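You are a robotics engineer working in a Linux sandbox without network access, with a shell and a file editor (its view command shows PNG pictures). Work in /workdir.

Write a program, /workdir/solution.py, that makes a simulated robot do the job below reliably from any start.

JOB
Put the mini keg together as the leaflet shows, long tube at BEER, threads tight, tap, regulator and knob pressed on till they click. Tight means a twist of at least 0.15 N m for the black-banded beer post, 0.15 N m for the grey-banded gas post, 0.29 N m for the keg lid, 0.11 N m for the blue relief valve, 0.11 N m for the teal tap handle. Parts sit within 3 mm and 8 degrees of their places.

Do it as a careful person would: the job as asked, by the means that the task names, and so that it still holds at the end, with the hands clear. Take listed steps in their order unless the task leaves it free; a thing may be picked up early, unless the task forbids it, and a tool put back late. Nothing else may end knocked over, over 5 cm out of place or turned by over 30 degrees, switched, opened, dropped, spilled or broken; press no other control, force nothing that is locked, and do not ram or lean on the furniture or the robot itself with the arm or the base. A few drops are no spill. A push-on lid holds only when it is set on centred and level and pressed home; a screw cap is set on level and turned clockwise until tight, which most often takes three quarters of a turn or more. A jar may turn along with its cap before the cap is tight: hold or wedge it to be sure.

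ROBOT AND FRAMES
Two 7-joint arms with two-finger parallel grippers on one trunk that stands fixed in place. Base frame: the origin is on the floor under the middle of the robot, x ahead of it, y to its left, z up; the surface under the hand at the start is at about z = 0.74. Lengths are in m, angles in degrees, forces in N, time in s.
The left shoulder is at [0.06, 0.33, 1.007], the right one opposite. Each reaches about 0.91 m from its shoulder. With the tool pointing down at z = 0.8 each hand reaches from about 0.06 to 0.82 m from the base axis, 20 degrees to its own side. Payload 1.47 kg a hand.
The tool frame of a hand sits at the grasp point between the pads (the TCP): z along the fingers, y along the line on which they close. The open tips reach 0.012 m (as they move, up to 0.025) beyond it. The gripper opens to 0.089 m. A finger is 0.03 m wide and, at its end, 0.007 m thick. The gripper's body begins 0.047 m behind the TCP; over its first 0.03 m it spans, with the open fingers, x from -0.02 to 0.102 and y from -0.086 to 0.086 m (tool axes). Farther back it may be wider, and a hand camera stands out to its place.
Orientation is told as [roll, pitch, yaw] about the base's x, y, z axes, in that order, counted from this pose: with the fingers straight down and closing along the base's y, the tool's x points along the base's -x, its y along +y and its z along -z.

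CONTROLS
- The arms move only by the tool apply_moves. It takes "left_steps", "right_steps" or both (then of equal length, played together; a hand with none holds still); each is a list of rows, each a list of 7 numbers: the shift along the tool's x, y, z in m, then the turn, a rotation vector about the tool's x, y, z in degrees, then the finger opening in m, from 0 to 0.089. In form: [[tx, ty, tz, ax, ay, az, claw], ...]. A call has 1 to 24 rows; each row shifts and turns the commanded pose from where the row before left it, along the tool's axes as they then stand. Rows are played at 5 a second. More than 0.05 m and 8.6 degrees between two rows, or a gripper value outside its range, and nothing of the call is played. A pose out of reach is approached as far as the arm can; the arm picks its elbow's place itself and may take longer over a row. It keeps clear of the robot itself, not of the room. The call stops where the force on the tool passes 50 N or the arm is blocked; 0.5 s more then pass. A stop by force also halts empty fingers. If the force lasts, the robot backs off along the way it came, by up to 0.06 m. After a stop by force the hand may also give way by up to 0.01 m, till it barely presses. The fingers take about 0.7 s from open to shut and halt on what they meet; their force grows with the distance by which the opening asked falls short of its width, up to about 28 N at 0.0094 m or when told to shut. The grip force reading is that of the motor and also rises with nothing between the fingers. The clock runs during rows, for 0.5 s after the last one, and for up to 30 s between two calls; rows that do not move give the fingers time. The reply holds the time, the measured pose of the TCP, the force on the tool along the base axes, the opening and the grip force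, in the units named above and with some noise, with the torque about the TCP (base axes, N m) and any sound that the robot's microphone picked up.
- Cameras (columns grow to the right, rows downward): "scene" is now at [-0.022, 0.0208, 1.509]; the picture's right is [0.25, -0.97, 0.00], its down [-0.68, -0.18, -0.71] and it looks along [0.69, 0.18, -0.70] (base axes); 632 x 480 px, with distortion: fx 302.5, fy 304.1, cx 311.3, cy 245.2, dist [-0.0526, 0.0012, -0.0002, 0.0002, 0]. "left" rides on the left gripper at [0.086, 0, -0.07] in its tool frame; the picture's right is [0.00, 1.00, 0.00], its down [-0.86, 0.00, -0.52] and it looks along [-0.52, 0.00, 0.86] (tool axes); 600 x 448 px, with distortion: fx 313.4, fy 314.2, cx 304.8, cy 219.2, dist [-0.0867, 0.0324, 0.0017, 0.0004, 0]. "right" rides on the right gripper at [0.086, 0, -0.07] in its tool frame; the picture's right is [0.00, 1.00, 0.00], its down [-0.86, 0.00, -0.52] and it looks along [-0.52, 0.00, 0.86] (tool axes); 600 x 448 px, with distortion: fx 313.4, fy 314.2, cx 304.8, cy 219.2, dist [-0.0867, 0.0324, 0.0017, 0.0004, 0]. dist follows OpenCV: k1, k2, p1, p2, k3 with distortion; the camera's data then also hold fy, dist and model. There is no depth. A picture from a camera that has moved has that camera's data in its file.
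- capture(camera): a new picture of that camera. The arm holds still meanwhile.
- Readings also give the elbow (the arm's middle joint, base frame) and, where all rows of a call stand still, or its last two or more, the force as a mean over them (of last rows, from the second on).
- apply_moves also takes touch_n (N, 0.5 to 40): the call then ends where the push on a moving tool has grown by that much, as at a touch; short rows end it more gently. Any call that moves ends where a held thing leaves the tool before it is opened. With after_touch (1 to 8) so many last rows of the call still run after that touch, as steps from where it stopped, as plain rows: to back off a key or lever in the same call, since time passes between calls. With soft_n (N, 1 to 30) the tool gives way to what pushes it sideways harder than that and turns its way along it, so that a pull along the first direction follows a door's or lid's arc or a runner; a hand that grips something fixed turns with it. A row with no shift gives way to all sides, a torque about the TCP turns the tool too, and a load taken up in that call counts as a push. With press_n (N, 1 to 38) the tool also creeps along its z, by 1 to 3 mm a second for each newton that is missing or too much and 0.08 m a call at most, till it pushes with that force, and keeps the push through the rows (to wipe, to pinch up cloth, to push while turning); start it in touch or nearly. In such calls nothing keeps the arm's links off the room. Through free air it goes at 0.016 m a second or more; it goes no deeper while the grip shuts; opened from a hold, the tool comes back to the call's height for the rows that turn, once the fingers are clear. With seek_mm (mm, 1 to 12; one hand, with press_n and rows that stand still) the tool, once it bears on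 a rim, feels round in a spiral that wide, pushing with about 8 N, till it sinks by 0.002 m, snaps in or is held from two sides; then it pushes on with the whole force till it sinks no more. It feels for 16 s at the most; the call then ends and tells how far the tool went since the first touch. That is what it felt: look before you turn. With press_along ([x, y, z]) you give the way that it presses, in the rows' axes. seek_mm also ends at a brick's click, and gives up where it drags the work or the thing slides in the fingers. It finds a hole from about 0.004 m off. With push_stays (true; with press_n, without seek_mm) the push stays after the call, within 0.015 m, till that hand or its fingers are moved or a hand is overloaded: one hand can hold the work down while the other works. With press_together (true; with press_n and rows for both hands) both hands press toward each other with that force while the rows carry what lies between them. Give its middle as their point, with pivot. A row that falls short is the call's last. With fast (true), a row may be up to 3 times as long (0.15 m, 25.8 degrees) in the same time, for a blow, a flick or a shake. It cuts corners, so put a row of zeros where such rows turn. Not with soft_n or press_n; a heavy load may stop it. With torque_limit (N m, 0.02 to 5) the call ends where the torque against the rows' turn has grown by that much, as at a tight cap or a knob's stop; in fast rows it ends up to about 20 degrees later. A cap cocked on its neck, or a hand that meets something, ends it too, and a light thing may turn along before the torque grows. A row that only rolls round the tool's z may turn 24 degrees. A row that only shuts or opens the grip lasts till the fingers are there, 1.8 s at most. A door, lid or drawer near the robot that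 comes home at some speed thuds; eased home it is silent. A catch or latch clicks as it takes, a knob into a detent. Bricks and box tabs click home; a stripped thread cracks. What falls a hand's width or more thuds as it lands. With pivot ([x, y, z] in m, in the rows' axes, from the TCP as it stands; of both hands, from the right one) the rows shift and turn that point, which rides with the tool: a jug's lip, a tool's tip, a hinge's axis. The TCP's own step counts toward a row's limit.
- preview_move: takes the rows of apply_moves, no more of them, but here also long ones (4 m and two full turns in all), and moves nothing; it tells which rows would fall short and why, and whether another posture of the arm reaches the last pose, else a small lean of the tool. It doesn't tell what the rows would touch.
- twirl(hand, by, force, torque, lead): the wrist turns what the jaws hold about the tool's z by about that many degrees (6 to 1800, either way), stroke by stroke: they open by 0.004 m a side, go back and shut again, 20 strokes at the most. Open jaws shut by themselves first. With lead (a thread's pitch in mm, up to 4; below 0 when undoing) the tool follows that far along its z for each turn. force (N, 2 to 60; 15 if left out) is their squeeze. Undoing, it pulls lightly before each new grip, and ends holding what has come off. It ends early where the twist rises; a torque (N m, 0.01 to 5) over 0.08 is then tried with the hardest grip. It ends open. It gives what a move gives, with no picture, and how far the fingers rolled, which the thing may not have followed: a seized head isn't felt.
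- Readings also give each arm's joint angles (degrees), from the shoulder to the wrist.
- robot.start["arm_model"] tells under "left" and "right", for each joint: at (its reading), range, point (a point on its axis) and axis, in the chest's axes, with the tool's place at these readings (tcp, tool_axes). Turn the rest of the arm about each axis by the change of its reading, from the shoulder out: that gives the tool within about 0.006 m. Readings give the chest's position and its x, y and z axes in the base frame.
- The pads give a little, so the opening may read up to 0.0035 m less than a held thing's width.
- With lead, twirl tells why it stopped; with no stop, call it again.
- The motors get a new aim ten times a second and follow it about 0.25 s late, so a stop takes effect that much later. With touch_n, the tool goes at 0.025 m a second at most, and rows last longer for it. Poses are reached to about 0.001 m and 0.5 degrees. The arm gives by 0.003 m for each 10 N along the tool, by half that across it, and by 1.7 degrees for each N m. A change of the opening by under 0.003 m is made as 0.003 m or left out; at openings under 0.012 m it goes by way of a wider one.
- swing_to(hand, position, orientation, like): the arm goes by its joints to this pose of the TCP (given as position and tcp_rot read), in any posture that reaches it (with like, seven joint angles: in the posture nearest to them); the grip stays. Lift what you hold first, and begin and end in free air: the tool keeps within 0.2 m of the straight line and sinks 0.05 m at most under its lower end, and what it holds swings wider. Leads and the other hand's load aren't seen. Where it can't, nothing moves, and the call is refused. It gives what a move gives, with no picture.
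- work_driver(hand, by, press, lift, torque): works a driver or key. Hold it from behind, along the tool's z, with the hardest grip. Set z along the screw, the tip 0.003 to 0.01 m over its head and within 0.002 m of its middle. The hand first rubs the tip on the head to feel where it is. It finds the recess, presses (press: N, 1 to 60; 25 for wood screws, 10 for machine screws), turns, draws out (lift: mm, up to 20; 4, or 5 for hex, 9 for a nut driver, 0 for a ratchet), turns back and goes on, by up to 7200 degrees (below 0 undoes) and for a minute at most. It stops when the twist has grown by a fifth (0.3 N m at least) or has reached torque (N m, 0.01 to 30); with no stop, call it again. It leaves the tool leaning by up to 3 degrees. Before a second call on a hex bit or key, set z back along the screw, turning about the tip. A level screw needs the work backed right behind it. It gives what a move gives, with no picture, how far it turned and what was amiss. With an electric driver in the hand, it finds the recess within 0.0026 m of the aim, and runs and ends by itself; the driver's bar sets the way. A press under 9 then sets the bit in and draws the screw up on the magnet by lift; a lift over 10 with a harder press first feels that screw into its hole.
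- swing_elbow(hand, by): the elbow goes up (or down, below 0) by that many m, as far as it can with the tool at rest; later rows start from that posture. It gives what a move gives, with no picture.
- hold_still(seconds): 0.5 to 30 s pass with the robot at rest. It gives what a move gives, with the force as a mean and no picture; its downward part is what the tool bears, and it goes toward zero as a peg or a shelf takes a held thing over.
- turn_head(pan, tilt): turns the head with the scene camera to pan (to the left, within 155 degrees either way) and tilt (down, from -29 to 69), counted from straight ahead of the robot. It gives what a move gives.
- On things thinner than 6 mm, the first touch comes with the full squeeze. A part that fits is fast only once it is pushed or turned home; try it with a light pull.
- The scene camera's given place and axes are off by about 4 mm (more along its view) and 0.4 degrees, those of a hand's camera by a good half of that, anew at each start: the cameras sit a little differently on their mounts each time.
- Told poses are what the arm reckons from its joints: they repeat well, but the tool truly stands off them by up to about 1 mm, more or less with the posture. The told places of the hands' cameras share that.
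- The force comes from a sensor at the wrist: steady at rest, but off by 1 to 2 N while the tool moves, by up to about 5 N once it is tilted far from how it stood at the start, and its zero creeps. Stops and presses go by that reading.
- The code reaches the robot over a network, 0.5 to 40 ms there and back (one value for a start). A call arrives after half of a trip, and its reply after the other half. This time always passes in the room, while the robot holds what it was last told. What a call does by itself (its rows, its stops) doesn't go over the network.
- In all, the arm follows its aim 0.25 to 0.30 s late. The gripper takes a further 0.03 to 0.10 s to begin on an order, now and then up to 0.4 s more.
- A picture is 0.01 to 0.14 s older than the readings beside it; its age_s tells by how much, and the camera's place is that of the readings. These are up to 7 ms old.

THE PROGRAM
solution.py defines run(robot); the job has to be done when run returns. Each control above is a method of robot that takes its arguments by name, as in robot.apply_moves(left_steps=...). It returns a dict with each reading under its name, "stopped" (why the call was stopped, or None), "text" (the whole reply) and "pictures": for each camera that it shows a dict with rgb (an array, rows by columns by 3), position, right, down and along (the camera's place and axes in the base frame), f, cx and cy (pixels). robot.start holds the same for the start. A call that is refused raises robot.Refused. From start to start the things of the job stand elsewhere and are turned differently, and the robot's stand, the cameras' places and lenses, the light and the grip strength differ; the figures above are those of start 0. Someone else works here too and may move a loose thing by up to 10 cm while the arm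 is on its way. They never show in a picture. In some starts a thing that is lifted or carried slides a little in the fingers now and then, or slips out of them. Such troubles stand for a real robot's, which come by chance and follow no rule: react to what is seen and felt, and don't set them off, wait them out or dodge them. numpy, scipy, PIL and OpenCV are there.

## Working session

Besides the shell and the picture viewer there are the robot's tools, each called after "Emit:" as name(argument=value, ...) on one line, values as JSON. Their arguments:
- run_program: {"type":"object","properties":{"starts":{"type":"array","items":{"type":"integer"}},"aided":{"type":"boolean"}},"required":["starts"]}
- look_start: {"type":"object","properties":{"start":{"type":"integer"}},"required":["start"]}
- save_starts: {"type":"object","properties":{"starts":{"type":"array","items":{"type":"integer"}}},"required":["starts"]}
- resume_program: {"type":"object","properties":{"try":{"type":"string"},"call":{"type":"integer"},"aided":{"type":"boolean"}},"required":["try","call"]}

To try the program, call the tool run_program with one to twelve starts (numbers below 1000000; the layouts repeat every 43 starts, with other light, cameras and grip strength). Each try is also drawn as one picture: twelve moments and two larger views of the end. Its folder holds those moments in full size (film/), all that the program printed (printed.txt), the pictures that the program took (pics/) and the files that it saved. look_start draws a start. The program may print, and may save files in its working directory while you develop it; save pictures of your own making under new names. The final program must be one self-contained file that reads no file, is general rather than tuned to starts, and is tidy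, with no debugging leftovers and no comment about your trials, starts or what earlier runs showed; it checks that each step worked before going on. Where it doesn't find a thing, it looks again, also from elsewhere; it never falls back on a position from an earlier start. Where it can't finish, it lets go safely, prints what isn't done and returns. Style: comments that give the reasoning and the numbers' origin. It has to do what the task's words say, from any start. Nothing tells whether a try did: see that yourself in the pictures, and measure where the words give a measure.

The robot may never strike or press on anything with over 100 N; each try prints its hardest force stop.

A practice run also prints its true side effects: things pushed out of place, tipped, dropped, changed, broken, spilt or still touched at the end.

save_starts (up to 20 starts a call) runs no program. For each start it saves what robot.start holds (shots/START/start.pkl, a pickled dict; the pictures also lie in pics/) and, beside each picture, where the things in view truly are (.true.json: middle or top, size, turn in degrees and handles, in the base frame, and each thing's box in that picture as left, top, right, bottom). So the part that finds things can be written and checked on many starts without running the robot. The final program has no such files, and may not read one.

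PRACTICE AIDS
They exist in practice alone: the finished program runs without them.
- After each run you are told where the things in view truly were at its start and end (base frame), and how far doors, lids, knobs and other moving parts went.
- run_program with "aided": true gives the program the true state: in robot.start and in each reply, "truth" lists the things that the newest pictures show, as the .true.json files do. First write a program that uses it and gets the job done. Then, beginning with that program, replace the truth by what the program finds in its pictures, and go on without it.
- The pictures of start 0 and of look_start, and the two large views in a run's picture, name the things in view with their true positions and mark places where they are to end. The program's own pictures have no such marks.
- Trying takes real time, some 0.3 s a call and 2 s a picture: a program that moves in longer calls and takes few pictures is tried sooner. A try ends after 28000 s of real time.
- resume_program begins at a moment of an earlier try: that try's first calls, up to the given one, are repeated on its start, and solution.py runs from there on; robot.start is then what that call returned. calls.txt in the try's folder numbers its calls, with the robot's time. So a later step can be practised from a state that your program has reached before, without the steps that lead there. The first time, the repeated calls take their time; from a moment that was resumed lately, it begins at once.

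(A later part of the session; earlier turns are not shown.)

```bash
cd /workdir; cat src/g_job.py | head -420
```

```text
# ---------------------------------------------------------------------------------------------- the work

# Where the camera looks, ahead of the keg and to the arm's side of it: first, and if a part is missing then.
SWEEPS = [((0.15, 0.13), (0.13, 0.34), (-0.01, 0.34), (-0.04, 0.1)), ((0.22, 0.02), (0.2, 0.25), (0.03, 0.46), (-0.13, 0.2))]
# Offsets at which a tube's or poppet's tip tries its hole, which takes it from about 1 mm off.
PECKS = np.vstack([np.zeros(3), 1.4 * MM * level(np.arange(0, 360, 60.0)), 2.7 * MM * level(np.arange(0, 360, 30.0))])


class Job:
    def __init__(self, robot):
        self.robot = robot
        self.arms = [Arm(robot, "right"), Arm(robot, "left")]
        self.room = Room(self.arms)
        self.keg = self.room.keg
        self.steps = list(STEPS)  # those still to do
        self.move = None  # the latest one in which a part was taken
        self.offered = None  # the part that is due, once it has been lowered onto its place

    def run(self):
        self.insist(self.first_look)
        while self.steps:
            self.do(self.steps[0])
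            self.keg.add(self.steps.pop(0))
            self.room.loose = [piece for piece in self.room.loose if any(step.kind == piece.kind for step in self.steps)]
        for arm in self.arms:
            self.insist(self.park, arm)

    def insist(self, action, *arguments):
        """Gives a move or a look that is cut short two more tries."""
        for _ in range(2):
            try:
                return action(*arguments)
            except Mishap as mishap:
                print(mishap)
                self.let_go()
        return action(*arguments)

    def do(self, step):
        """Works at a step until it has felt right and the part is seen on its place."""
        seated = self.offered = None
        for arm in self.arms:
            arm.clicked = False
        for _ in range(10):
            try:
                firm = self.finish(step, seated) if seated else self.mount(step)
            except Mishap as mishap:
                print(f"{step.kind}: {mishap}")
                self.let_go()
                firm = False
            again, seated = seated is not None, self.insist(self.inspect, step)
            if firm and seated and (seated.foot[2] < step.home + 0.004 or again and step.fixing):
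                return
            if not seated or again and not firm and step.kind != "gasket":  # nothing else looks like that red ring
                self.insist(self.survey)
                if step.kind not in self.missing() and not (firm and self.doubtful(step)):
                    seated = None
                elif firm:  # it is nowhere else, so it is where it was felt
                    return
        raise Mishap("too many tries")

    def doubtful(self, step):
        return all(piece.score < 0.25 for piece in self.room.loose if piece.kind == step.kind)

    # ------------------------------------------------------------------ getting about

    def fly(self, arm, goal, claw=0.0):
        """Goes up, across at the lowest height that leaves 25 mm to everything, and down. Where the wrist would not
        follow on the straight way, the hand crosses nearly upright. The fingers take their new opening once they are up."""
        arm.raise_elbow()
        arm.untwist()
        start, goal = arm.pose, goal.copy()
        goal[3] = arm.azimuth(goal) + wrap(goal[3] - arm.azimuth(goal))
        load, most = [arm.held.points()] if arm.held else [], -1
        pending = list(self.offered.columns()) if self.offered and not arm.held else []
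        for height in max(start[2], goal[2]) + np.arange(0, 0.45, 0.015):
            corners = [shifted(pose, (height - pose[2]) * UP) for pose in (start, goal)]
            if not arm.supple(arm.within_reach(through(corners, 0.02, 4))).all():
                corners[1:1] = [np.append(pose[:4], np.clip(pose[4], -8, 8)) for pose in corners]
            points = arm.points(arm.within_reach(through(corners, 0.02, 8)), max(arm.gap, claw), load)
            room = min(self.room.clearance(points).min(), clearance(points, pending).min(), points[..., 2].min() - TABLE)
            if room > most:
                most, best = room, corners
            if room > 0.025 or height > 1.25:
                break
        path = arm.within_reach(through([start, *best, goal], *((0.04, 8.0) if arm.held else (0.07, 18.0))))
        claws = np.where(np.maximum.accumulate(path[:, 2]) < best[0][2] - 0.003, arm.claw, claw)
        if arm.play(path, claws, fast=not arm.held, free=True):
            raise arm.missed(goal, "the arm was stopped on its way")
        if np.linalg.norm(arm.position - path[-1, :3]) > 0.005 or abs(arm.pose - path[-1])[3:].max() > 3:
            arm.call("swing_elbow", hand=arm.side, by=0.3)
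            arm.line(path[-1], settle=2, free=True)
            if np.linalg.norm(arm.position - path[-1, :3]) > 0.005:
                raise arm.missed(goal, "the arm fell short")

    def park(self, arm):
        if not arm.parked:
            self.fly(arm, arm.home)
            arm.parked = True

    def travel(self, arm, goal, claw=0.0):
        for other in self.arms:
            if other is not arm:
                self.park(other)
        self.fly(arm, goal, claw)

    def rise(self, arm, height):
        """Goes straight up, as far as the arm reaches."""
        goal = shifted(arm.pose, height * UP)
        while arm.stretch(goal) > REACH + 0.005 and goal[2] > arm.position[2] + 0.01:
            goal[2] -= 0.005
        arm.line(goal, stride=0.02, free=True)

    def let_go(self):
        """Puts a carried part back where it came from, and opens and lifts the hands."""
        for arm in self.arms:
            if arm.held:
                try:
                    self.put_back(self.move)
                except Mishap:
                    arm.held = None
            if not arm.parked:
                arm.stay(1, claw=max(arm.claw, arm.gap + 0.012))
                self.rise(arm, 0.04)

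    # ------------------------------------------------------------------ looking round

    def find_keg(self):
        """Spots the keg and the leaflet with the head, well enough to steer clear of them."""
        for arm in self.arms:
            self.park(arm)
        self.robot.turn_head(pan=0, tilt=50)
        scene = View(self.robot.capture(camera="scene")["pictures"]["scene"])
        if self.keg.spot(scene) < 0.3:
            raise Mishap("the keg was not seen")
        return scene

    def first_look(self):
        """Each hand looks at the keg from three sides, which also tells how its camera sits, and over its half of the table."""
        self.room.leaflet.fit([self.find_keg()], self.keg.place + [0.22, 0, 0], 0.08, 14)
        seen_at, close_ups, views = self.keg.place.copy(), [], []
        for arm in self.arms:
            target, close = self.keg.site(MIDDLE, DECK + 0.012), []
            for turn, tilt, height in ((-100, 0, 0.2), (100, 0, 0.2), (0, 20, 0.17)):
                self.travel(arm, arm.viewpoint(target, arm.azimuth(target) + turn, tilt, height))
                close.append(arm.look())
            self.keg.fit(close, 0.018, 9)
            wide = self.sweep(arm, SWEEPS[0])
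            arm.mount = self.keg.calibrate(close, finger_tip(wide))
            arm.cast = self.keg.cast(close)
            for view in close + wide:
                view.remount(arm.mount)
                view.cast = arm.cast
            close_ups += close
            views += close + wide
        self.keg.learn(close_ups)
        # The head sees the leaflet off by as much as the keg.
        self.room.leaflet.fit(views, self.room.leaflet.place + (self.keg.place - seen_at) * [1, 1, 0], 0.008, 2)
        self.room.fence()
        self.take_stock(views)

    def sweep(self, arm, targets):
        """Pictures of the arm's half of the table."""
        views = []
        for ahead, aside in targets:
            self.travel(arm, arm.viewpoint(self.keg.site(MIDDLE, TABLE) + [ahead, aside * arm.sign, 0], 0.0, 22.0, 0.38))
            views.append(arm.look())
        return views

    def missing(self):
        wanted = [step.kind for step in self.steps]
        for piece in self.room.loose:
            wanted.remove(piece.kind)
        return wanted

    def survey(self):
        """Looks over the table anew. If the part that is due is not seen, it looks from other places too,
        and then on top of the keg, where steel on steel makes every sighting doubtful."""
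        views, kind = [], self.steps[0].kind
        for targets in SWEEPS:
            for arm in sorted(self.arms, key=lambda arm: arm.parked):
                views += self.sweep(arm, targets)
            self.take_stock(views)
            if kind not in self.missing():
                return
        views.append(self.view_keg(arm))
        found = [pair for lean in (0, *FALLEN[kind]) for pair in sightings(views, self.keg, kind, self.keg.deck(), lean)]
        score, piece = max(found, key=lambda pair: pair[0], default=(0, None))
        if score > 0.2:
            piece.score = 0.0
            self.room.loose.append(piece)

    def take_stock(self, views):
        """Finds the parts that are still loose, upright or fallen over."""
        wanted = [step.kind for step in self.steps]
        spots, found = self.room.table(), []
        taken = occupied(views, self.keg, spots)
        for kind in dict.fromkeys(wanted):
            found += sightings(views, self.keg, kind, spots + (IN_STAND.get(kind, TABLE) - TABLE) * UP, 0)
            for lean in FALLEN[kind]:
                found += sightings(views, self.keg, kind, taken, lean)
        self.found = found = [(score * self.room.likely(piece), piece) for score, piece in found]
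        self.room.loose = []
        for score, piece in share_out(found, wanted):
            piece.score = score
            self.room.loose += [piece] * int(score > 0.14)
        if "gas post" in wanted:
            posts = sorted(((pallor(views, self.keg, piece), piece) for piece in self.room.loose if piece.shape is POST), key=lambda pair: pair[0])
            for (pale, piece), kind in zip(posts, ("beer post", "gas post")):
                piece.kind = "gas post" if len(posts) == 1 and pale > 0.2 else kind
        self.room.note_stand()

    def view_keg(self, arm):
        """Looks down on the keg and finds its place anew; with the head first if it is not near where it was."""
        for least in (0.8, 0.6):
            height = 0.2 + (arm.held.shape.height if arm.held else 0)
            self.travel(arm, arm.viewpoint(self.keg.site(MIDDLE, DECK + 0.03), 0.0, 20.0, height))
            view = arm.look()
            if arm.held:
                view.hide(arm.load.points())
            if self.keg.follow(view, 0.045, 30, least):
                return view
            self.find_keg()
        raise Mishap("the keg was not found again")

    def inspect(self, step):
        """The part as it is seen on its place on the keg, or None."""
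        view = self.view_keg(min(self.arms, key=lambda arm: arm.parked))
        if step.kind == "gasket":
            return gasket_on(view, self.keg, step)
        return part_on(view, self.keg, step) if self.offered else None

    # ------------------------------------------------------------------ taking and putting down

    def fetch(self, step):
        """Picks the part up, by way of the table if no one grip serves both ends."""
        for _ in range(8):
            pieces = [piece for piece in self.room.loose if piece.kind == step.kind]
            if not pieces:
                raise Mishap("it was not found")
            move = self.room.plan(pieces[0], step) or self.make_room(pieces[0])
            if move and self.approach(move.arm, move.hold, move.pick, move.piece):
                self.take(move)
                if move.goal.foot[2] > TABLE + 0.031:
                    return move
                self.put_down(move)
        raise Mishap("it could not be fetched")

    def make_room(self, piece):
        """Slides the keg away from a part that no hand gets at, or else gives the move that takes a neighbour away."""
        slide = self.room.room_for(piece)
        if not slide:
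            move = self.room.clearing(piece)
            if not move:
                raise Mishap("no hand gets at it")
            return move
        shift, arm, hold, pose = slide
        self.travel(arm, shifted(pose, hold.rise * UP), hold.opening)
        self.descend(arm, hold, pose)
        self.grasp(arm, hold.width)
        # The hand takes some 10 N of the keg's weight. It lags behind its aim under that load, which is made up for.
        start, goal = arm.position, arm.position + shift
        arm.line(shifted(arm.pose, 0.006 * UP), 0.002)
        for _ in range(2):
            arm.line(shifted(arm.pose, at_height(goal - arm.position, 0)), 0.004, settle=1)
            if arm.position[2] > start[2] + 0.006:  # it tips
                break
        self.keg.place = self.keg.place + at_height(arm.position - start, 0)
        arm.line(np.append(at_height(arm.position, start[2]), arm.pose[3:]), 0.002, settle=1)
        self.release(arm, hold)
        self.view_keg(arm)
        return None

    def approach(self, arm, hold, pose, piece):
        """Looks at the part from just over it and lowers the open fingers round it.
        Tells False instead if it stands elsewhere than planned for."""
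        self.travel(arm, shifted(pose, hold.rise * UP), hold.opening)
        view = arm.look()
        found = self.confirm(view, piece)
        if not found:
            raise arm.missed(pose, "it is no longer where it was")
        if piece.kind == "gas post" and piece in self.room.loose and self.mistaken(view, found):
            for other in self.room.loose:
                if other.shape is POST:
                    other.kind = "beer post" if other is piece else "gas post"
            return False
        turned, moved = wrap(found.heading - piece.heading) * (piece.lying or piece.nose is not None), apart(found.middle, piece.middle)
        before, piece.foot, piece.axis, piece.nose = piece.axis, found.foot, found.axis, found.nose
        if moved > 0.005 or abs(turned) > 10 or found.axis @ before < 0.9:
            return False
        heading = arm.pose[3] + turned
        self.descend(arm, hold, hold.poses(piece.foot, np.array([heading]), hold.tilt - pose[4])[0])
        return True

    def confirm(self, view, piece):
        """The part as a close picture shows it, or None. From afar a stubby one looks much the same upright and fallen."""
        score, found = refit([view], self.keg, piece, 0.008, 12)
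        if piece.kind in ("valve", "knob", "lid") and apart(piece.foot, self.keg.place) > 0.1:
            for lean in (0, *FALLEN[piece.kind]):
                for other, otherwise in sightings([view], self.keg, piece.kind, piece.place[:3] + square_grid(0.004, 0.004), lean):
                    if other > 1.15 * score:
                        score, found = other, otherwise
        if found.upright and view.hide_nose(found):
            found.foot, fit = locate(view, found.shape, piece.foot, 0.008)
            score = max(score, fit / 2)
        return found if score > 0.12 else None

    def mistaken(self, view, post):
        """Whether a close picture shows the band from the side, and black."""
        return abs(unit(view.position - post.middle) @ post.axis) < 0.9 and pallor([view], self.keg, post) < 0.25

    def descend(self, arm, hold, pose):
        pose[3] = arm.pose[3] + wrap(pose[3] - arm.pose[3])
        above = shifted(pose, (hold.rise - 0.01) * UP)
        if arm.play(between(arm.pose, above, 0.005, 5) + between(above, pose, 0.005, 5) + [pose], touch_n=5, free=True):
            if arm.position[2] > pose[2] + 0.002:
                raise arm.missed(pose, "the fingers met something on the way down")

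    def grasp(self, arm, width, claw=0.0):
        arm.stay(1, claw=claw)
        if not arm.grips(width):
            raise arm.missed(arm.pose, f"the fingers shut to {arm.gap / MM:.0f} mm")

    def take(self, move):
        arm, hold, self.move, self.offered = move.arm, move.hold, move, None
        self.grasp(arm, hold.width)
        # The pads have drawn it to their middle; along them it is where it was seen.
        taken = move.piece.moved(arm.axes.T, -arm.axes.T @ arm.position)
        taken.foot[1], taken.axis = hold.piece.foot[1], unit(taken.axis * [1, 0, 1])
        arm.held = hold.piece = taken
        self.room.loose.remove(move.piece)
        self.rise(arm, 0.035)

    def put_down(self, move):
        arm = move.arm
        self.fly(arm, shifted(move.place, 0.03 * UP))
        arm.lower(0.034, 2.5)
        load = arm.load
        self.room.loose.insert(0, Piece.at(load.kind, np.array([*load.middle[:2], move.goal.place[2], load.heading]),
                                           np.copysign(move.goal.lean, load.lean)))
        self.release(arm, move.hold)

    def put_back(self, move):
        """Puts the carried part down where it came from, or elsewhere if the hand, as it now holds it, does not get there."""
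        upright = move.piece.kind not in TOPPLERS and move.piece.upright
        stops = [move.piece, *self.room.stops(move.piece, upright)]
        moves = (self.room.move(move.piece, [(0, move.arm, move.hold)], stop) for stop in stops)
        self.put_down(next(filter(None, moves), move._replace(goal=move.piece, place=move.pick)))

    def release(self, arm, hold):
        arm.held = None
        arm.stay(1, claw=hold.opening - 0.004)
        self.rise(arm, hold.rise)

    # ------------------------------------------------------------------ onto the keg

    def unhook(self, gasket):
        """Takes a gasket that hangs on the neck by its high side, which levels it."""
        hold = Hold("gasket", 0, (GRIPS["gasket"][0], 1))
        poses = hold.poses(gasket.foot, np.array([bearing(-gasket.axis) - 90]))
        arm = max(self.arms, key=lambda arm: (arm.supple(poses)[0] and arm.stretch(poses)[0] < REACH, not arm.parked))
        self.travel(arm, shifted(poses[0], hold.rise * UP), hold.opening + 0.004)
        self.descend(arm, hold, poses[0])
        self.room.loose.append(Piece("gasket", gasket.foot))
        move = Move(0, arm, hold, self.room.loose[-1], poses[0], None, poses[0])
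        self.take(move)
        return move

    def mount(self, step, move=None):
        """Fetches the part unless it is in hand, sets it on and makes it fast. Tells whether that felt right."""
        move = move or self.fetch(step)
        arm, hold = move.arm, move.hold
        self.seat(arm, hold, step, move.place[3])
        if step.fixing == "screw":
            return self.screw(step, arm.load.foot, arm, hold)
        if step.fixing == "snap":
            arm.press(26)
        self.release(arm, hold)
        # The gasket drops the last 14 mm and often wedges on the neck, so it has yet to be pressed down.
        return arm.clicked if step.fixing else step.kind != "gasket"

    def finish(self, step, piece):
        """Makes a part fast that is already on its place: turns it on, or presses it down with the
        finger tips, which also feel whether its top is where it belongs."""
        if step.fixing == "screw":
            return self.screw(step, piece.foot)
        if step.kind == "gasket" and piece.foot[2] >= step.entry:
            return self.mount(step, self.unhook(piece))
        # The gasket is pressed astride the neck, with one finger on its high side.
        gap, line = (2 * NECK.radius + 0.005, at_height(piece.axis, 0) * MM) if step.kind == "gasket" else (0.0, None)
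        cost, arm, hold, pose = self.room.handling(piece, (gap / MM, piece.shape.height / MM + 3), line)
        if np.isinf(cost):
            raise Mishap("there is no room to press on it")
        self.travel(arm, shifted(pose, 0.03 * UP), gap)
        arm.lower(0.037 + piece.foot[2] - step.home, 7)
        arm.press(28 if step.fixing else 10)
        home = abs(arm.position[2] - pose[2] + 0.003 + piece.foot[2] - step.home) < 0.002
        self.rise(arm, 0.03)
        return home and (not step.fixing or any(arm.clicked for arm in self.arms))

    def hover(self, arm, hold, step, heading):
        """Holds the part off to the side of its place as the camera sees it, so that both show."""
        pose = hold.poses(self.keg.site(step.site, step.entry), np.array([heading]))[0]
        sight = unit(hold.piece.foot - CAMERA)
        aside = axes_of(pose) @ np.cross(sight, [0, 1, 0]) * (min(self.keg.tops[step.site][0].radius, 0.023) + max(hold.piece.shape.radius, 0.014))
        if step.kind == "long tube":  # its end has to show against bare steel: behind the port, away from the labels
            aside = 0.022 * level(heading + 90)
            aside *= np.sign(aside @ (self.keg.site(MIDDLE, 0) + 0.07 * level(self.keg.place[2]) - pose[:3]))
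        self.fly(arm, shifted(pose, aside + (0.012 + max(0, -aside[2])) * UP))

    def sight(self, arm, hold, step):
        """Measures the part in the hand and its place on the keg in one picture, so that the camera's errors cancel.
        The place is the mean of what the labels and its own outline tell; None if neither shows where it was."""
        view = arm.look()
        arm.held = hold.piece = in_hand(view, hold)
        view.hide(arm.load.points())
        shape, z = self.keg.tops[step.site]
        feet = [self.keg.site(step.site, z)] if self.keg.follow(view, 0.003, 0) else []
        foot, fit = locate(view, shape, self.keg.site(step.site, z), 0.0014 if feet else 0.0028)
```

```bash
cd /workdir; sed -n 420,560p src/g_job.py; cat src/c_view.py
```

```text
        foot, fit = locate(view, shape, self.keg.site(step.site, z), 0.0014 if feet else 0.0028)
        feet += [foot] * int(fit > 0.25)
        return np.mean(feet, 0) if feet else None

    def seat(self, arm, hold, step, heading):
        """Sets the part on its place, and a threaded one into its thread. After a miss it looks at the
        keg anew, and from the third try on it aims round the place."""
        for attempt, miss in enumerate([np.zeros(3)] * 2 + list(2.5 * MM * level(np.array([0, 180, 90, 270.0]) + heading))):
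            if attempt in (1, 4):
                self.view_keg(arm)
            self.hover(arm, hold, step, heading)
            if not arm.grips(hold.width):
                raise Mishap("it has shifted in the fingers")
            tilt, target = hold.tilt, self.sight(arm, hold, step)
            if abs(hold.tilt - tilt) > 6:  # it has tipped between the pads, and the hand has to tip back as far
                cost, pose = self.room.best_pose(arm, hold, self.room.goal(step, hold), 0.02, prefer=heading)
                if np.isinf(cost):
                    raise Mishap("it has tipped in the fingers")
                heading = pose[3]
                self.hover(arm, hold, step, heading)
                target = self.sight(arm, hold, step)
            if target is None and attempt == 0:
                continue
            target = self.keg.site(step.site, DECK) if target is None else target
            if self.set_on(arm, hold, step, target + miss, attempt > 0):
                if step.fixing != "screw" or self.catch_thread(arm, hold, step):
                    return
            arm.stay(1, claw=0.0)
            if arm.line(shifted(arm.pose, max(step.entry + 0.008 - arm.load.foot[2], 0) * UP), 0.002, touch_n=7):
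                arm.held = None
                raise Mishap("it is stuck on its place")
        raise Mishap("it would not go on")

    def set_on(self, arm, hold, step, target, wary):
        """Lowers the part until it touches, and tells by the depth whether it went in."""
        heading, goal = arm.pose[3], self.room.goal(step, hold)
        self.offered = goal
        if step.kind in NOSES:
            heading += wrap(hold.heading(goal.nose) - heading)
        rest = goal.foot[2]
        over = hold.poses(at_height(target, step.entry + 0.006), np.array([heading]))[0]
        beside = shifted(over, max(0, arm.pose[2] - over[2]) * UP)
        arm.play(between(arm.pose, beside, 0.02, 7) + between(beside, over, 0.01, 7) + [over], free=True)
        if step.kind in TOPPLERS:
            # A push would tip these in the fingers, so they only peck. Once the tip is in, they go down along their own axis.
            for peck in PECKS:
                arm.play([shifted(arm.pose, (over[2] - 0.003 - arm.pose[2]) * UP)] + [shifted(over, peck - 0.003 * UP)] * 2, free=True)
                if not arm.lower(0.009, 2.5, 1.3 * MM):
                    axis = arm.load.axis
                    arm.line(shifted(arm.pose, axis * (rest - arm.load.foot[2]) / axis[2]), 0.005, touch_n=8)
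                    break
        else:
            # A push slides it in over the chamfers; from farther off it has to feel for the hole.
            arm.lower(step.entry + 0.006 - rest + 0.004, 7)
            if arm.load.foot[2] > rest + 0.003 or (wary and step.fixing == "screw"):
                arm.press(8, seek_mm=4)
        return arm.load.foot[2] < rest + 0.003

    # ------------------------------------------------------------------ threads

    def catch_thread(self, arm, hold, step):
        """Gives the part its first stroke, and tells whether the thread holds it."""
        foot = arm.load.foot
        _, low = self.room.swing(arm, hold, foot, arm.pose[3])
        arm.stay(1, claw=arm.gap - 0.005)
        self.stroke(arm, hold, step, foot, low)
        return arm.pull()

    def regrip(self, step, foot, arm, hold):
        """Changes to the hand and the grip that turn the part best: upright, only the last joint has to move."""
        better, grip = self.room.turner(step.kind, foot, arm, hold)
        if grip is not hold:
            piece, (heading, _) = Piece(step.kind, foot), self.room.swing(better, grip, foot)
            if hold:
                heading -= (heading - arm.pose[3]) % 60 * ("post" in step.kind)  # onto flats of the hexagon
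                self.release(arm, hold)
            if not any(self.approach(better, grip, grip.poses(piece.foot, np.array([heading]))[0], piece) for _ in range(2)):
                raise Mishap("it was not found again on the keg")
            foot[:] = piece.foot
            self.grasp(better, grip.width, grip.width - 0.005)
        return better, grip

    def screw(self, step, foot, arm=None, hold=None):
        """Turns the part clockwise stroke by stroke, fast and with a light grip until the twist rises, and then tight."""
        if arm:
            arm.held = None
        arm, hold = self.regrip(step, foot, arm, hold)
        high, low = self.room.swing(arm, hold, foot, arm.pose[3])
        turned, width = 0.0, arm.gap
        while turned < 2400:
            if arm.pose[3] < low + 40:
                back = high - arm.pose[3]
                back -= back % 60 * ("post" in step.kind)
                if back < 30:
                    raise Mishap("there is no room to turn it")
                arm.stay(1, claw=width + 0.01)
                headings = arm.pose[3] + np.linspace(0, back, 1 + int(np.ceil(back / 20)))
                arm.play(hold.poses(foot, np.append(headings[1:], [headings[-1]] * 2)), fast=True, free=True)
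            self.grasp(arm, width, width - 0.004)
            start = arm.pose[3]
            if self.stroke(arm, hold, step, foot, low) and arm.pose[3] > low + 15 and self.tighten(arm, hold, step, foot, low, width):
                self.release(arm, hold)
                return True
            turned += max(start - arm.pose[3], 30)
        raise Mishap("it does not get tight")

    def stroke(self, arm, hold, step, foot, low):
        """Turns down to that heading, following the thread. Tells whether the twist stopped it:
        0.07 N m is more than a free thread takes and less than the light grip passes on."""
        start, stride = arm.pose[3], 23.5 if abs(hold.tilt) < 2 else 12
        headings = np.linspace(start, low, 1 + max(1, int(np.ceil((start - low) / stride))))[1:]
        feet = foot - np.outer(np.minimum((start - headings) / 360 * step.pitch, max(0, foot[2] - step.home)), UP)
        stopped = arm.play(hold.poses(feet, headings), torque_limit=0.07, fast=True)
        foot[2] -= min((start - arm.pose[3]) / 360 * step.pitch, max(0, foot[2] - step.home))
        return stopped is not None

    def tighten(self, arm, hold, step, foot, low, width):
        """Turns on with the hardest grip, a few degrees at a time and with the twist read at rest. Tells whether
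        it reached 1.3 times what is asked, or, where the pads or the keg slip before that, at least 1.1 times."""
        arm.stay(1, claw=width + 0.008)
        slack, twists = arm.twist(foot), [0.0]
        self.grasp(arm, width)
        while arm.pose[3] > low and max(twists) < 1.3 * step.twist:
            if len(twists) > 7 and max(twists[-7:]) < max(twists[:-7]) + 0.01:
                return max(twists) > 1.1 * step.twist
            turned = arm.pose - [0, 0, 0, 3 if twists[-1] < 0.7 * step.twist else 1, 0]
            arm.play(hold.poses(foot, turned[3:4]))
            twists.append(arm.twist(foot) - slack)
        return max(twists) >= 1.3 * step.twist


def run(robot):
    job = Job(robot)
    try:
        job.run()
    except Mishap as mishap:
        job.let_go()
        print(f"Not finished ({mishap}); left to do:", ", ".join(step.kind for step in job.steps))


# ---------------------------------------------------------------------------------------------- pictures

WOOD = np.array([0.22, -0.5])


class View:
    """One picture, freed of its distortion, with maps of edge direction and of paint."""

    def __init__(self, picture, mount=np.zeros(6), hand=None, cast=np.zeros(2)):
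        self.hand = hand  # position and axes of the tool that bears the camera
        self.cast = cast  # the tint of bare metal, as this camera sees it in this light
        self.focal = np.array([picture["f"], picture.get("fy", picture["f"])])
        self.centre = np.array([picture["cx"], picture["cy"]])
        # A hand camera's told place is up to 3 mm at odds with the told TCP, by which the arm is steered.
        position, axes = (hand[0] + hand[1] @ CAMERA, hand[1] @ CAMERA_AXES) if hand else (
            np.array(picture["position"], float), np.column_stack([picture["right"], picture["down"], picture["along"]]))
        left, _, right = np.linalg.svd(axes)
        self.told = position, left @ right
        self.remount(mount)
        lens = np.array([[self.focal[0], 0, self.centre[0]], [0, self.focal[1], self.centre[1]], [0, 0, 1]])
        size = picture["rgb"].shape[1::-1]
        maps = cv2.initUndistortRectifyMap(lens, np.array(picture.get("dist", np.zeros(5))), None, lens, size, cv2.CV_32F)
        self.rgb = cv2.remap(picture["rgb"], *maps, cv2.INTER_CUBIC, borderMode=cv2.BORDER_REPLICATE).astype(np.float32)
        self.open = np.ones(self.rgb.shape[:2], np.float32)
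        self.edges = {False: self.edge_map(1.0), True: self.edge_map(0.0)}
        logs = np.log(cv2.GaussianBlur(self.rgb, (0, 0), 0.7).clip(0) + 4)
        self.light, self.tint = logs.max(2), logs[..., ::2] - logs[..., 1:2]  # red and blue over green

    def remount(self, mount):
        """Applies the mount's error: a shift and a turn in the camera's own axes."""
        position, axes = self.told
        self.position = position + axes @ mount[:3]
        self.axes = axes @ Rotation.from_rotvec(mount[3:]).as_matrix()

    def edge_map(self, blur):
        """Edge direction as a doubled-angle vector whose length saturates with the relative contrast."""
        smooth = cv2.GaussianBlur(self.rgb, (0, 0), 0.7)
        local = cv2.GaussianBlur(self.rgb.mean(2), (0, 0), 3)[..., None] + 12
        gx, gy = (cv2.Scharr(smooth, cv2.CV_32F, *d, scale=1 / 32) / local for d in ((1, 0), (0, 1)))
        tensor = np.dstack([(gx * gx - gy * gy).sum(2), 2 * (gx * gy).sum(2), (gx * gx + gy * gy).sum(2)])
        if blur:
            tensor = cv2.GaussianBlur(tensor, (0, 0), blur)
        power = tensor[..., 2:] + 1e-9
        return tensor[..., :2] / (np.sqrt(power) * (np.sqrt(power) + 0.12) if not blur else power + 0.08 ** 2)

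    @cached_property
    def detail(self):
        """The light without its slow changes."""
        return self.light - cv2.GaussianBlur(self.light, (0, 0), 6)

    @cached_property
    def paints(self):
        """How much each pixel looks like each of PAINTS. The wood's tint lies at about WOOD from that of
        bare metal, less where it shines; so its tint, like the light, is taken from the surroundings."""
        def surroundings(image, scale):
            small = cv2.resize(image * scale, None, fx=0.25, fy=0.25).clip(0, 255).astype(np.uint8)
            return cv2.resize(cv2.medianBlur(small, 25), image.shape[::-1]) / np.float32(scale)

        def ramp(value, low, high):
            return np.clip((value - low) / (high - low), 0, 1)

        light, (red, blue) = self.light - surroundings(self.light, 45), np.moveaxis(self.tint - self.cast, 2, 0).astype(np.float32)
        woody = (red * WOOD[0] + blue * WOOD[1]) / (WOOD @ WOOD)
        wood = np.maximum(surroundings(woody, 100), 0.6)
        plain = ramp(woody / wood, 0.7, 0.35) * ramp(blue, 0.55, 0.35) * ramp(abs(red), 0.3, 0.18)
        dark, pale = ramp(light, -0.45, -1.0), plain * ramp(light, -1.1, -0.7)
        return np.stack([plain * ramp(light, -1.8, -1.3), dark, np.maximum(plain, ramp(light, -0.2, -0.6) * ramp(red, 0.35, 0.25)),
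                         pale, np.maximum(pale, dark), plain * ramp(light, -0.2, 0.15),
                         ramp(red, 0.55, 0.75), ramp(blue, 0.3, 0.55) * ramp(red, -0.15, -0.4),
                         ramp(red, -0.3, -0.6) * ramp(abs(blue - 0.1), 0.45, 0.25),
                         ramp(woody - wood, 0.5, 1.2) * ramp(light, -0.25, 0.05) * ramp(red, 0.42, 0.3)]).astype(np.float32)

    def hide(self, points):
        """Leaves the outline of these points out of all matching."""
        cv2.fillConvexPoly(self.open, cv2.convexHull(self.project(points).clip(-5e3, 5e3).astype(np.int32)), 0)

    def hide_nose(self, piece):
        """Leaves out a spout or gauge that stands before its part's body; tells whether there is one."""
        noses = [shape.skin(foot, axis) for shape, foot, axis in piece.solids() if axis is piece.nose and axis @ unit(self.position - foot) > 0.2]
        for points in noses:
            self.hide(points)
        return bool(noses)

    def project(self, points):
        local = (points - self.position) @ self.axes
        return local[..., :2] / np.maximum(local[..., 2:], 1e-3) * self.focal + self.centre

    def ray(self, pixels):
        flat = (pixels - self.centre) / self.focal
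        return np.concatenate([flat, np.ones_like(flat[..., :1])], -1) @ self.axes.T

    @staticmethod
    def sample(image, pixels):
        return cv2.remap(image, pixels.astype(np.float32), None, cv2.INTER_LINEAR)

    def frames(self, shape, feet, axes, fine):
        """Groups poses by the angle under which they are seen; yields their indices, frames and template."""
        sight = self.position - feet - axes * shape.height / 2
        distance = np.linalg.norm(sight, axis=1)
        along = (sight * axes).sum(1)
        toward = unit(sight - axes * along[:, None] + 1e-9)
        frames = np.stack([toward, np.cross(axes, toward), axes], 1)
        angle = np.degrees(np.arccos(np.clip(along / distance, -1, 1)))
        # A fine search is local, so one template serves it and the score has no jumps.
        angle = np.full(len(feet), np.round(np.median(angle) / 2) * 2) if fine else np.round(angle / 8) * 8
        reach = round(float(np.median(distance)), 2) if fine else 0.3
        for value in np.unique(angle):
            group = np.flatnonzero(angle == value)
            for chunk in np.array_split(group, len(group) // 4000 + 1):
                yield chunk, frames[chunk], shape.template(value, reach, fine)

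    def follows(self, points, tangents, fine, hidden_too=False):
        """For each set of points on lines: how well the picture's edges follow them (-1 to 1), and the share in view."""
        pixels = self.project(points)
        run = self.project(points + tangents) - pixels
        length = np.linalg.norm(run, axis=-1) + 1e-6
        shown = length if hidden_too else self.sample(self.open, pixels) * length
        edge = self.sample(self.edges[fine], pixels)
        agree = edge[..., 0] * (run[..., 1] ** 2 - run[..., 0] ** 2) - 2 * edge[..., 1] * run[..., 0] * run[..., 1]
        return (agree / length ** 2 * shown).sum(1) / (shown.sum(1) + 1e-6), shown.sum(1) / length.sum(1)

    def match(self, shape, feet, axes, fine=False):
        """The same for the outline of a shape in each of many poses."""
        fit, seen = np.zeros(len(feet)), np.zeros(len(feet))
        for index, frames, (points, tangents, *_) in self.frames(shape, feet, np.broadcast_to(axes, feet.shape), fine):
            fit[index], seen[index] = self.follows(feet[index, None] + points @ frames, tangents @ frames, fine)
        return fit, seen

    def colour(self, shape, feet, axes):
        """For each pose, the share of the surface that has the right paint. Polished steel mirrors
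        the wood from its sides, so it counts only where it faces up."""
        share = np.zeros(len(feet))
        height, width = self.open.shape
        for index, frames, (_, _, points, normals, paints) in self.frames(shape, feet, np.broadcast_to(axes, feet.shape), False):
            pixels = np.round(self.project(feet[index, None] + points @ frames)).astype(int)
            column, row = pixels[..., 0].clip(0, width - 1), pixels[..., 1].clip(0, height - 1)
            weight = np.where((paints == 0) & (frames[:, :, 2] @ normals.T < 0.7), 0, self.open[row, column])
            weight *= (column == pixels[..., 0]) & (row == pixels[..., 1])
            share[index] = (self.paints[paints, row, column] * weight).sum(1) / (weight.sum(1) + 0.3)
        return share
```

```bash
cd /workdir; cat src/d_fit.py
```

```text
# ---------------------------------------------------------------------------------------------- finding things

def search(score, start, stages):
    """Grid searches, each round the best of the one before. A stage tells whether it uses the fine
    edges, then a span and a step for each parameter. Returns the best parameters and their score."""
    for fine, *ranges in stages:
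        grid = start + mesh(*[around(*pair) for pair in ranges])
        values = score(grid, fine)
        start = grid[values.argmax()]
    return start, values.max()


def flat_stages(span, *still):
    """Stages for a search in x and y down to 0.1 mm; a pixel is about 0.5 mm at close range."""
    return [(fine, (reach, step), (reach, step), *still)
            for fine, reach, step in ((False, span, 0.7 * MM), (True, 1.2 * MM, 0.3 * MM), (True, 0.3 * MM, 0.1 * MM))]


def locate(view, shape, foot, span, axis=UP):
    """The shape's place near that foot, at the same height, and how well it fits there."""
    def score(feet, fine):
        fit, seen = view.match(shape, feet, axis, fine)
        return fit * np.minimum(seen / 0.6, 1)
    return search(score, foot, flat_stages(span, (0, 1)))


def finger_tip(views):
    """The pixel at which the tip of the shut fingers shows, the same in all pictures of one hand."""
    points = SHUT_TIP + np.vstack([mesh([0], [-6.2, 6.2], np.arange(-13, 0, 2)), mesh([0], [-5.5, -4, -2.5, 2.5, 4, 5.5], [0])]) * MM
    tangents = np.array([[0, 0, 2]] * 14 + [[0, 2, 0]] * 6) * MM

    def score(shifts, fine):
        return sum(view.follows(view.hand[0] + (points + shifts[:, None]) @ view.hand[1].T, tangents @ view.hand[1].T, fine, True)[0]
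                   for view in views)
    shift, _ = search(score, np.zeros(3), [(False, (0, 1), (0.007, 0.3 * MM), (0.011, 0.5 * MM)),
                                           (True, (0, 1), (0.5 * MM, 0.05 * MM), (MM, 0.1 * MM))])
    return views[0].project(views[0].hand[0] + views[0].hand[1] @ (SHUT_TIP + shift))


class Keg:
    """Where the keg stands (x, y and the way its back faces) and what is on it so far."""
    # Points over its two labels, which are 36 by 20 mm. Nothing ever covers both, so it is followed by them.
    LABELS = np.vstack([mesh(around(0.011, 1.1 * MM), around(0.019, 1.2 * MM), [0]) + [-0.04, side * 0.055, 0] for side in (-1, 1)])

    def __init__(self):
        self.place = np.zeros(3)
        self.lettering = None  # how the labels look
        self.tops = {BEER: (PORT, DECK), MIDDLE: (NECK, DECK), GAS: (PORT, DECK)}  # shape and its foot's height

    def site(self, site, z, places=None):
        places = self.place if places is None else places
        return places * [1, 1, 0] + site * level(places[..., 2] + 90) + z * UP

    def columns(self):
        middle, back, left = self.site(MIDDLE, 0), level(self.place[2]), level(self.place[2] + 90)
        yield [*middle[:2], *middle[:2], 0.102, DECK]
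        rim = middle + 0.0995 * level(np.arange(0, 361, 20.0))
        yield from ([*a[:2], *b[:2], 0.003, 0.908] for a, b in zip(rim, rim[1:]))
        yield [*(middle + 0.09 * back + 0.045 * left)[:2], *(middle + 0.09 * back - 0.045 * left)[:2], 0.014, 0.947]
        for site, (shape, z) in self.tops.items():
            yield [*self.site(site, 0)[:2], *self.site(site, 0)[:2], shape.radius, z + shape.height]

    def deck(self):
        """Spots all over its free top, 4 mm apart."""
        middle = self.site(MIDDLE, DECK)
        spots = middle + square_grid(0.092, 0.004)
        return spots[(apart(spots, middle) < 0.094) & (clearance(spots[:, None] + 0.006 * UP, self.columns()) > 0.003)]

    def hides(self, eye, points):
        """Whether the lines of sight to these points run through the barrel."""
        middle, sight = self.site(MIDDLE, 0), eye - points
        below_top = np.clip((DECK - points[:, 2]) / sight[:, 2], 0, 1)
        nearest = ((middle - points) * sight)[:, :2].sum(1) / ((sight[:, :2] ** 2).sum(1) + 1e-9)
        return (apart(points + sight * np.clip(nearest, 0, below_top)[:, None], middle) < 0.102) & (below_top > 0)

    def add(self, step):
        if step.kind != "gasket":
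            self.tops[step.site] = (FLANGE, DECK) if "tube" in step.kind else (SHAPES[step.kind], step.home)

    def spot(self, view):
        """Finds the barrel anywhere on the table in front of the robot, in the head's picture."""
        def score(feet, fine):
            fit, seen = view.match(BARREL, feet, UP, fine)
            return fit * seen
        foot, fit = search(score, np.array([0.6, 0, TABLE]),
                           [(False, (0.27, 0.003), (0.4, 0.003), (0, 1)), (True, (0.003, MM), (0.003, MM), (0, 1))])
        self.place[:2] = foot[:2]
        return fit

    def fit(self, views, span, turn):
        """Fits its place, within that span and turn, to the outlines of its three openings."""
        def score(places, fine):
            fits = np.array([view.match(shape, self.site(site, z, places), UP, fine)
                             for view in views for site, (shape, z) in self.tops.items()])
            return fits.prod(1).sum(0) / (fits[:, 1].sum(0) + 0.5)
        self.place, _ = search(score, self.place, [(False, (span, 1.5 * MM), (span, 1.5 * MM), (turn, 1.5)),
                                                   (True, (1.2 * MM, 0.4 * MM), (1.2 * MM, 0.4 * MM), (1, 0.5))])

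    def labels(self, view, places, every=1):
        """What the picture shows where the labels would be for each place, and how much of it is in view."""
        pixels = view.project(self.site(MIDDLE, DECK, places)[:, None] + self.LABELS[::every] @ level_frames(places[:, 2]))
        return view.sample(view.detail, pixels), view.sample(view.open, pixels)

    def learn(self, views):
        looks, shown = np.moveaxis([self.labels(view, self.place[None]) for view in views], 1, 0)
        self.lettering = ((looks * shown).sum(0) / (shown.sum(0) + 0.1))[0]

    def follow(self, view, span, turn, least=0.6):
        """Finds the keg again within that span and turn, by the correlation of its labels with how they looked
        at first. That is over 0.9 where both show well, and under 0.8 at any wrong place. Tells whether it was seen."""
        def score(places, fine):
            scores, every = [], 1 if fine else 5
            for chunk in np.array_split(places, len(places) // 2000 + 1):
                (look, shown), known = self.labels(view, chunk, every), self.lettering[::every]
                power = np.maximum(shown @ known ** 2, 0.3 * known @ known) * ((shown * look ** 2).sum(1) + 1e-6)
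                scores.append((shown * look) @ known / np.sqrt(power))
            return np.concatenate(scores)
        place, fit = search(score, self.place, [(False, (span, 1.5 * MM), (span, 1.5 * MM), (turn, 1.5))] + [
            (True, (3 * step * MM, step * MM), (3 * step * MM, step * MM), (min(turn, 3 * step), step)) for step in (0.45, 0.12)])
        self.seen = fit
        if fit > least:
            self.place = place
        return fit > least

    def cast(self, views):
        """The tint of the bare plate before and behind the neck."""
        points = self.site(MIDDLE, DECK) + 0.05 * level(self.place[2] + np.append(around(45, 5), 180 + around(20, 5)))
        pixels = [view.project(points)[None] for view in views]
        return np.median(np.vstack([view.sample(view.tint, at)[view.sample(view.open, at) > 0.9] for view, at in zip(views, pixels)]), 0)

    def calibrate(self, views, tip):
        """Fits the keg's place together with the error of the camera's mount, which views from three
        sides and the pixel of the shut fingers' tip tell apart. The mount is off by some 3 mm and
        0.005 rad; the finger tip is good to half a pixel, the keg, through the arm's own errors, to one."""
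        unknowns = np.append(np.zeros(6), self.place)
        for span in (0.009, 0.002):
            sightings = []
            for view in views:
                for site, (shape, z) in self.tops.items():
                    foot, fit = locate(view, shape, self.site(site, z), span)
                    if fit > 0.25:
                        sightings.append((view, site, z + shape.height, view.project(foot + UP * shape.height)))

            def misfit(x):
                for view in views:
                    view.remount(x[:6])
                pixels = [view.project(self.site(site, z, x[6:])) - pixel for view, site, z, pixel in sightings]
                fingers = views[0].project(views[0].hand[0] + views[0].hand[1] @ SHUT_TIP) - tip
                return np.concatenate([np.ravel(pixels), fingers / 0.5, x[:3] / 0.003, x[3:6] / 0.005])

            if len(sightings) < 6:
                raise Mishap("the keg's openings were not seen")
            unknowns = least_squares(misfit, unknowns, x_scale=[MM] * 8 + [0.1], loss="soft_l1", f_scale=2).x
            misfit(unknowns)
            self.place = unknowns[6:]
        return unknowns[:6]


class Leaflet:
    """The leaflet, 0.42 wide, leans back by 30 degrees on a riser 0.1 high; parts can stand close to it.
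    Its place is the middle of the riser's front edge and the way its back faces."""
    LINES = np.array([[[0, -0.22, 0.828], [0, 0.22, 0.828]], [[0.007, -0.21, 0.84], [0.007, 0.21, 0.84]],
                      [[0.007, -0.21, 0.84], [0.16, -0.21, 1.105]], [[0.007, 0.21, 0.84], [0.16, 0.21, 1.105]],
                      [[0.16, -0.21, 1.105], [0.16, 0.21, 1.105]]])

    def __init__(self):
        self.place = np.array([2.0, 0, 0])

    def fit(self, views, start, span, turn):
        run = (self.LINES[:, 1] - self.LINES[:, 0]) / 20
        points = (self.LINES[:, :1] + run[:, None] * np.arange(0.5, 20)[:, None]).reshape(-1, 3)

        def score(places, fine):
            frames = level_frames(places[:, 2])
            world, tangents = (places * [1, 1, 0])[:, None] + points @ frames, np.repeat(run, 20, 0) @ frames
            fits = np.array([view.follows(world, tangents, fine) for view in views])
            return fits.prod(1).sum(0) / (fits[:, 1].sum(0) + 0.3)
        self.place, fit = search(score, start, [(False, (span, span / 16), (span, span / 16), (turn, turn / 8)),
                                                (True, (span / 16, span / 64), (span / 16, span / 64), (1, 0.5))])
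        return fit

    def clearance(self, points):
        offset = points - self.place * [1, 1, 0]
        back, aside, z = offset @ level(self.place[2]), offset @ level(self.place[2] + 90), points[..., 2]
        face = np.maximum(np.maximum(-back, z - 1.105), (z - 0.84) * 0.5 - back * 0.866)
        return np.maximum(face, abs(aside) - 0.22).min(1)


def likeness(views, keg, kind, feet, axes=UP, noses=None):
    """How much the pictures look as if that part stood there: edge fit times paint, averaged over the
    views that show the place. About 0.5 for the right part, under 0.25 for bare wood."""
    shape, axes = SHAPES[kind], np.broadcast_to(axes, feet.shape)

    def measure(view, near):
        fit, seen = view.match(shape, feet[near], axes[near])
        fit *= np.minimum(seen / 0.6, 1)
        fit *= view.colour(shape, feet[near], axes[near])
        if noses is None:
            return fit
        nose, out, height = NOSES[kind]
        roots = (feet + axes * height + noses * out)[near]
        more, shown = view.match(nose, roots, noses[near])
        return fit * (0.7 + 1.2 * more * shown * (0.3 + 0.7 * view.colour(nose, roots, noses[near])))
    return averaged(views, keg, feet + 0.8 * shape.height * axes, measure)


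def averaged(views, keg, points, measure):
    """The mean of a measure over the views that show each point. The measure takes a view and the points' indices."""
    total, count = np.zeros(len(points)), np.full(len(points), 0.3)
    for view in views:
        pixels = view.project(points)
        near = np.flatnonzero(((pixels > 4) & (pixels < np.subtract(view.open.shape[::-1], 5))).all(1))
        near = near[(view.open[tuple(pixels[near].T[::-1].astype(int))] > 0) & ~keg.hides(view.position, points[near])]
        if len(near):
            total[near] += measure(view, near)
            count[near] += 1
    return total / count


def occupied(views, keg, spots):
    """The spots over which, at the height of a lying part, most views show something else than wood."""
    points = spots + 0.009 * UP

    def painted(view, near):
        return cv2.dilate(view.paints.max(0), np.ones((5, 5)))[tuple(view.project(points[near]).T[::-1].astype(int))]
    return spots[averaged(views, keg, points, painted) > 0.5]


def sightings(views, keg, kind, spots, lean):
    """The likeliest places among the spots for a part that leans that far, each with its score."""
    shape = SHAPES[kind]
    headings = np.arange(0, 360, np.degrees(0.008 / shape.height)) if lean % 180 else [0]
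    places = np.column_stack([np.repeat(spots, len(headings), 0), np.tile(headings, len(spots))])
    feet, axes, _ = resting(kind, places, lean)
    paint = averaged(views, keg, feet + 0.8 * shape.height * axes, lambda view, near: view.colour(shape, feet[near], axes[near]))
    places, found = places[paint > 0.25], []
    if not len(places):
        return found
    scores = likeness(views, keg, kind, *resting(kind, places, lean)[:2])
    places = (places[np.argsort(-scores)[:400], None] + mesh([-MM, MM], [-MM, MM], [0], [0])).reshape(-1, 4)
    scores = likeness(views, keg, kind, *resting(kind, places, lean)[:2])
    while len(found) < 4 and scores.max() > 0.05:
        place = places[scores.argmax()]
        scores[(apart(places, place) < 0.015) & (abs(wrap(places[:, 3] - place[3])) < 90)] = 0
        found.append(refit(views, keg, Piece.at(kind, place, lean), 0.002))
    return found


def pallor(views, keg, post):
    """How much of a post's band looks pale. The grey one is as dark as the black one on its shaded side, but over
    all sides it gives 0.25 or more from afar and 0.65 from close by, where the black one stays under 0.2."""
    def measure(view, _):
        foot, _ = locate(view, POST, post.foot, 1.4 * MM, post.axis)
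        _, frames, _ = next(view.frames(POST, foot[None], post.axis[None], True))
        band = np.vstack([0.011 * level(around(100, 10)) + z * UP for z in (0.021, 0.024)])
        return view.sample(view.paints[PAINTS.index("pale")], view.project(foot + band @ frames[0])[None]).mean()
    return averaged(views, keg, post.middle[None], measure)[0]


def share_out(found, kinds):
    """Gives each kind one of the sighted things, so that the scores' sum is highest. Returns scores and parts."""
    things, scores, pieces = [], np.zeros((len(kinds), len(found))), {}
    for score, piece in sorted(found, key=lambda pair: -pair[0]):
        core = piece.foot + piece.axis * np.linspace(0, piece.shape.height, 9)[:, None]
        same = [index for index, other in enumerate(things) if clearance(core[None], other.columns())[0] < piece.shape.radius / 2]
        things += [] if same else [piece]
        thing = same[0] if same else len(things) - 1
        for row in np.flatnonzero(np.array(kinds) == piece.kind):
            if (row, thing) not in pieces:
                scores[row, thing], pieces[row, thing] = score, piece
    return [(scores[pair], pieces[pair]) for pair in zip(*linear_sum_assignment(-scores)) if pair in pieces]


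def hole_area(view, top):
    """How many square millimetres within 6.5 mm of that point are much darker than the steel round them."""
    disc = square_grid(0.007, 0.5 * MM)
    light = view.sample(view.light, view.project(top + disc[apart(disc, np.zeros(3)) < 0.0065])[None])[0]
    return np.clip((np.percentile(light, 80) - light - 0.7) / 0.4, 0, 1).sum() * 0.25


def part_on(view, keg, step):
    """The part as it stands on its place, or None. It has to show in outline and paint, and about as well as what it covers.
    A tube shows by the hole, which it narrows from some 50 to 25 square millimetres; a poppet by its white cap over that hole."""
    below, height = keg.tops[step.site]
    shape, home = (FLANGE, DECK) if "tube" in step.kind else (SHAPES[step.kind], step.home)
    offsets = mesh(around(1.5 * MM, 0.5 * MM), around(1.5 * MM, 0.5 * MM), np.arange(0, 0.012, MM))
    feet = keg.site(step.site, home) + offsets
    fits = view.match(shape, feet, UP, True)[0] - 10 * offsets[:, 2] - 30 * apart(offsets, np.zeros(3))
    fit, foot = fits.max(), feet[fits.argmax()]
    paint = view.colour(shape, foot[None], UP)[0]
    covered = locate(view, below, keg.site(step.site, height), MM)[1] if below.radius < shape.radius + 1.5 * MM else 0
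    keg.seen = (fit, paint, covered, hole_area(view, foot + shape.height * UP))
    if "tube" in step.kind:
        there = hole_area(view, foot + shape.height * UP) < 40
    else:
        there = paint > 0.85 if step.kind == "poppet" else fit * paint > 0.1 and fit > covered - 0.12
    return Piece(step.kind, foot + (step.home - home) * UP) if there else None


def gasket_on(view, keg, step):
    """The gasket round the neck, or None. Its axis leans away from its high side. Where it hangs, that side covers
    the neck's rim, and it is given at the height of the rim; where it has only wedged, it leans by some 15 degrees."""
    out, red = level(np.arange(0, 360, 5.0)), view.paints[PAINTS.index("red")]
    flat, rim = (view.sample(red, view.project(keg.site(MIDDLE, z) + radius * out)[None])[0]
                 for radius, z in ((0.0265, step.home + 0.006), (0.021, step.entry)))
    keg.seen = (flat.mean(), rim.mean())
    if rim.mean() >= 0.06:
        high = unit(rim @ out)
        return Piece(step.kind, keg.site(MIDDLE, step.entry) - 0.004 * high, unit(UP - 0.4 * high))
    places = mesh(around(0.002, 0.5 * MM), around(0.002, 0.5 * MM), np.arange(0, 360, 15.0))
    axes = unit(UP + 0.27 * level(places[:, 2]))
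    fits, _ = view.match(SHAPES[step.kind], keg.site(MIDDLE, step.home + 0.0075) + places * [1, 1, 0], axes)
    return Piece(step.kind, keg.site(MIDDLE, step.home), axes[fits.argmax()]) if flat.mean() > 0.5 else None


def in_hand(view, hold):
    """The held part as the picture shows it, in the tool frame. The pads keep it in their middle, but it can tip
    between them, and a tube, which hangs by its thin flange, can lean either way. The picture tells how far the part
    is off across the line of sight. The first millimetre of that is the grip's own error; more means that it slid down."""
    (position, axes), held = view.hand, hold.piece
    along, height = unit(np.cross(held.axis, [0, 1, 0])), hold.lowest + 0.005
    hangs = "tube" in held.kind
    view.hide_nose(held.moved(axes, position))
    across = along if hangs else unit(np.cross([0, 1, 0], held.middle - CAMERA))

    def posed(x):
        axis = Rotation.from_rotvec(np.outer(x[:, 1], [0, 1, 0]) + np.outer(x[:, 2], along), degrees=True).apply(held.axis)
        return held.foot + np.outer(x[:, 0], across) + (held.axis - axis) * height, axis

    def score(x, fine):
        feet, axis = posed(x)
        feet = position + feet @ axes.T
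        fit, seen = view.match(held.shape, feet, axis @ axes.T, fine)
        if hangs:  # a tube's end is little of its outline, but it alone tells the lean toward the camera
            out = level(np.linspace(-60, 60, 7)) @ [unit(along * along[0]), [0, 1, 0], [0, 0, 0]] @ axes.T
            fit += 0.3 * view.follows(feet[:, None] + 3.8 * MM * out, np.cross(axes @ held.axis, out) * MM, fine)[0]
        return fit * np.minimum(seen / 0.6, 1) - 0.02 * (abs(x[:, 0]) / 0.002 + np.hypot(x[:, 1], x[:, 2]).clip(0, 12) / 2)
    coarse = [(0.003, 0.5 * MM), (8, 0.4), (8, 0.4)] if hangs else [(0.006, 0.5 * MM), (36, 1.5), (0, 1)]
    best, fit = search(score, np.zeros(3), [(False, *coarse), (True, *[(min(span, step), step / 3) for span, step in coarse])])
    (foot,), (axis,) = posed(best[None])
    if not hangs:
        sideways, downward = along @ across, -held.axis @ across
        slide = max(best[0] - sideways * MM, 0) * max(downward, 0) / (downward ** 2 + 0.05)
        foot += along * (best[0] - slide * downward) * sideways / (sideways ** 2 + 0.1) - held.axis * slide - across * best[0]
    view.fit = fit
    return Piece(held.kind, foot, axis, held.nose) if fit > 0.2 else held


def refit(views, keg, piece, span, turn=180):
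    """Fits a part's place within that span and turn. Returns its score and the part."""
    def score(places, fine, nosed=True):
        feet, axes, noses = resting(piece.kind, places, piece.lean)
        return likeness(views, keg, piece.kind, feet, axes, noses if nosed else None)

    def stage(reach, step, *heading):
        return False, (reach, step), (reach, step), (0, 1), heading
    if piece.lying:
        place, fit = search(score, piece.place, [stage(span, MM, min(turn, 15), 3), stage(MM, 0.5 * MM, 2, 1)])
    else:
        place, fit = search(lambda places, fine: score(places, fine, False), piece.place, [stage(span, 0.7 * MM, 0, 1)])
        if piece.nose is not None:
            place, fit = search(score, place, [stage(MM, MM, turn, 4), stage(0, 1, 3, 1)])
    return fit, Piece.at(piece.kind, place, piece.lean)
```

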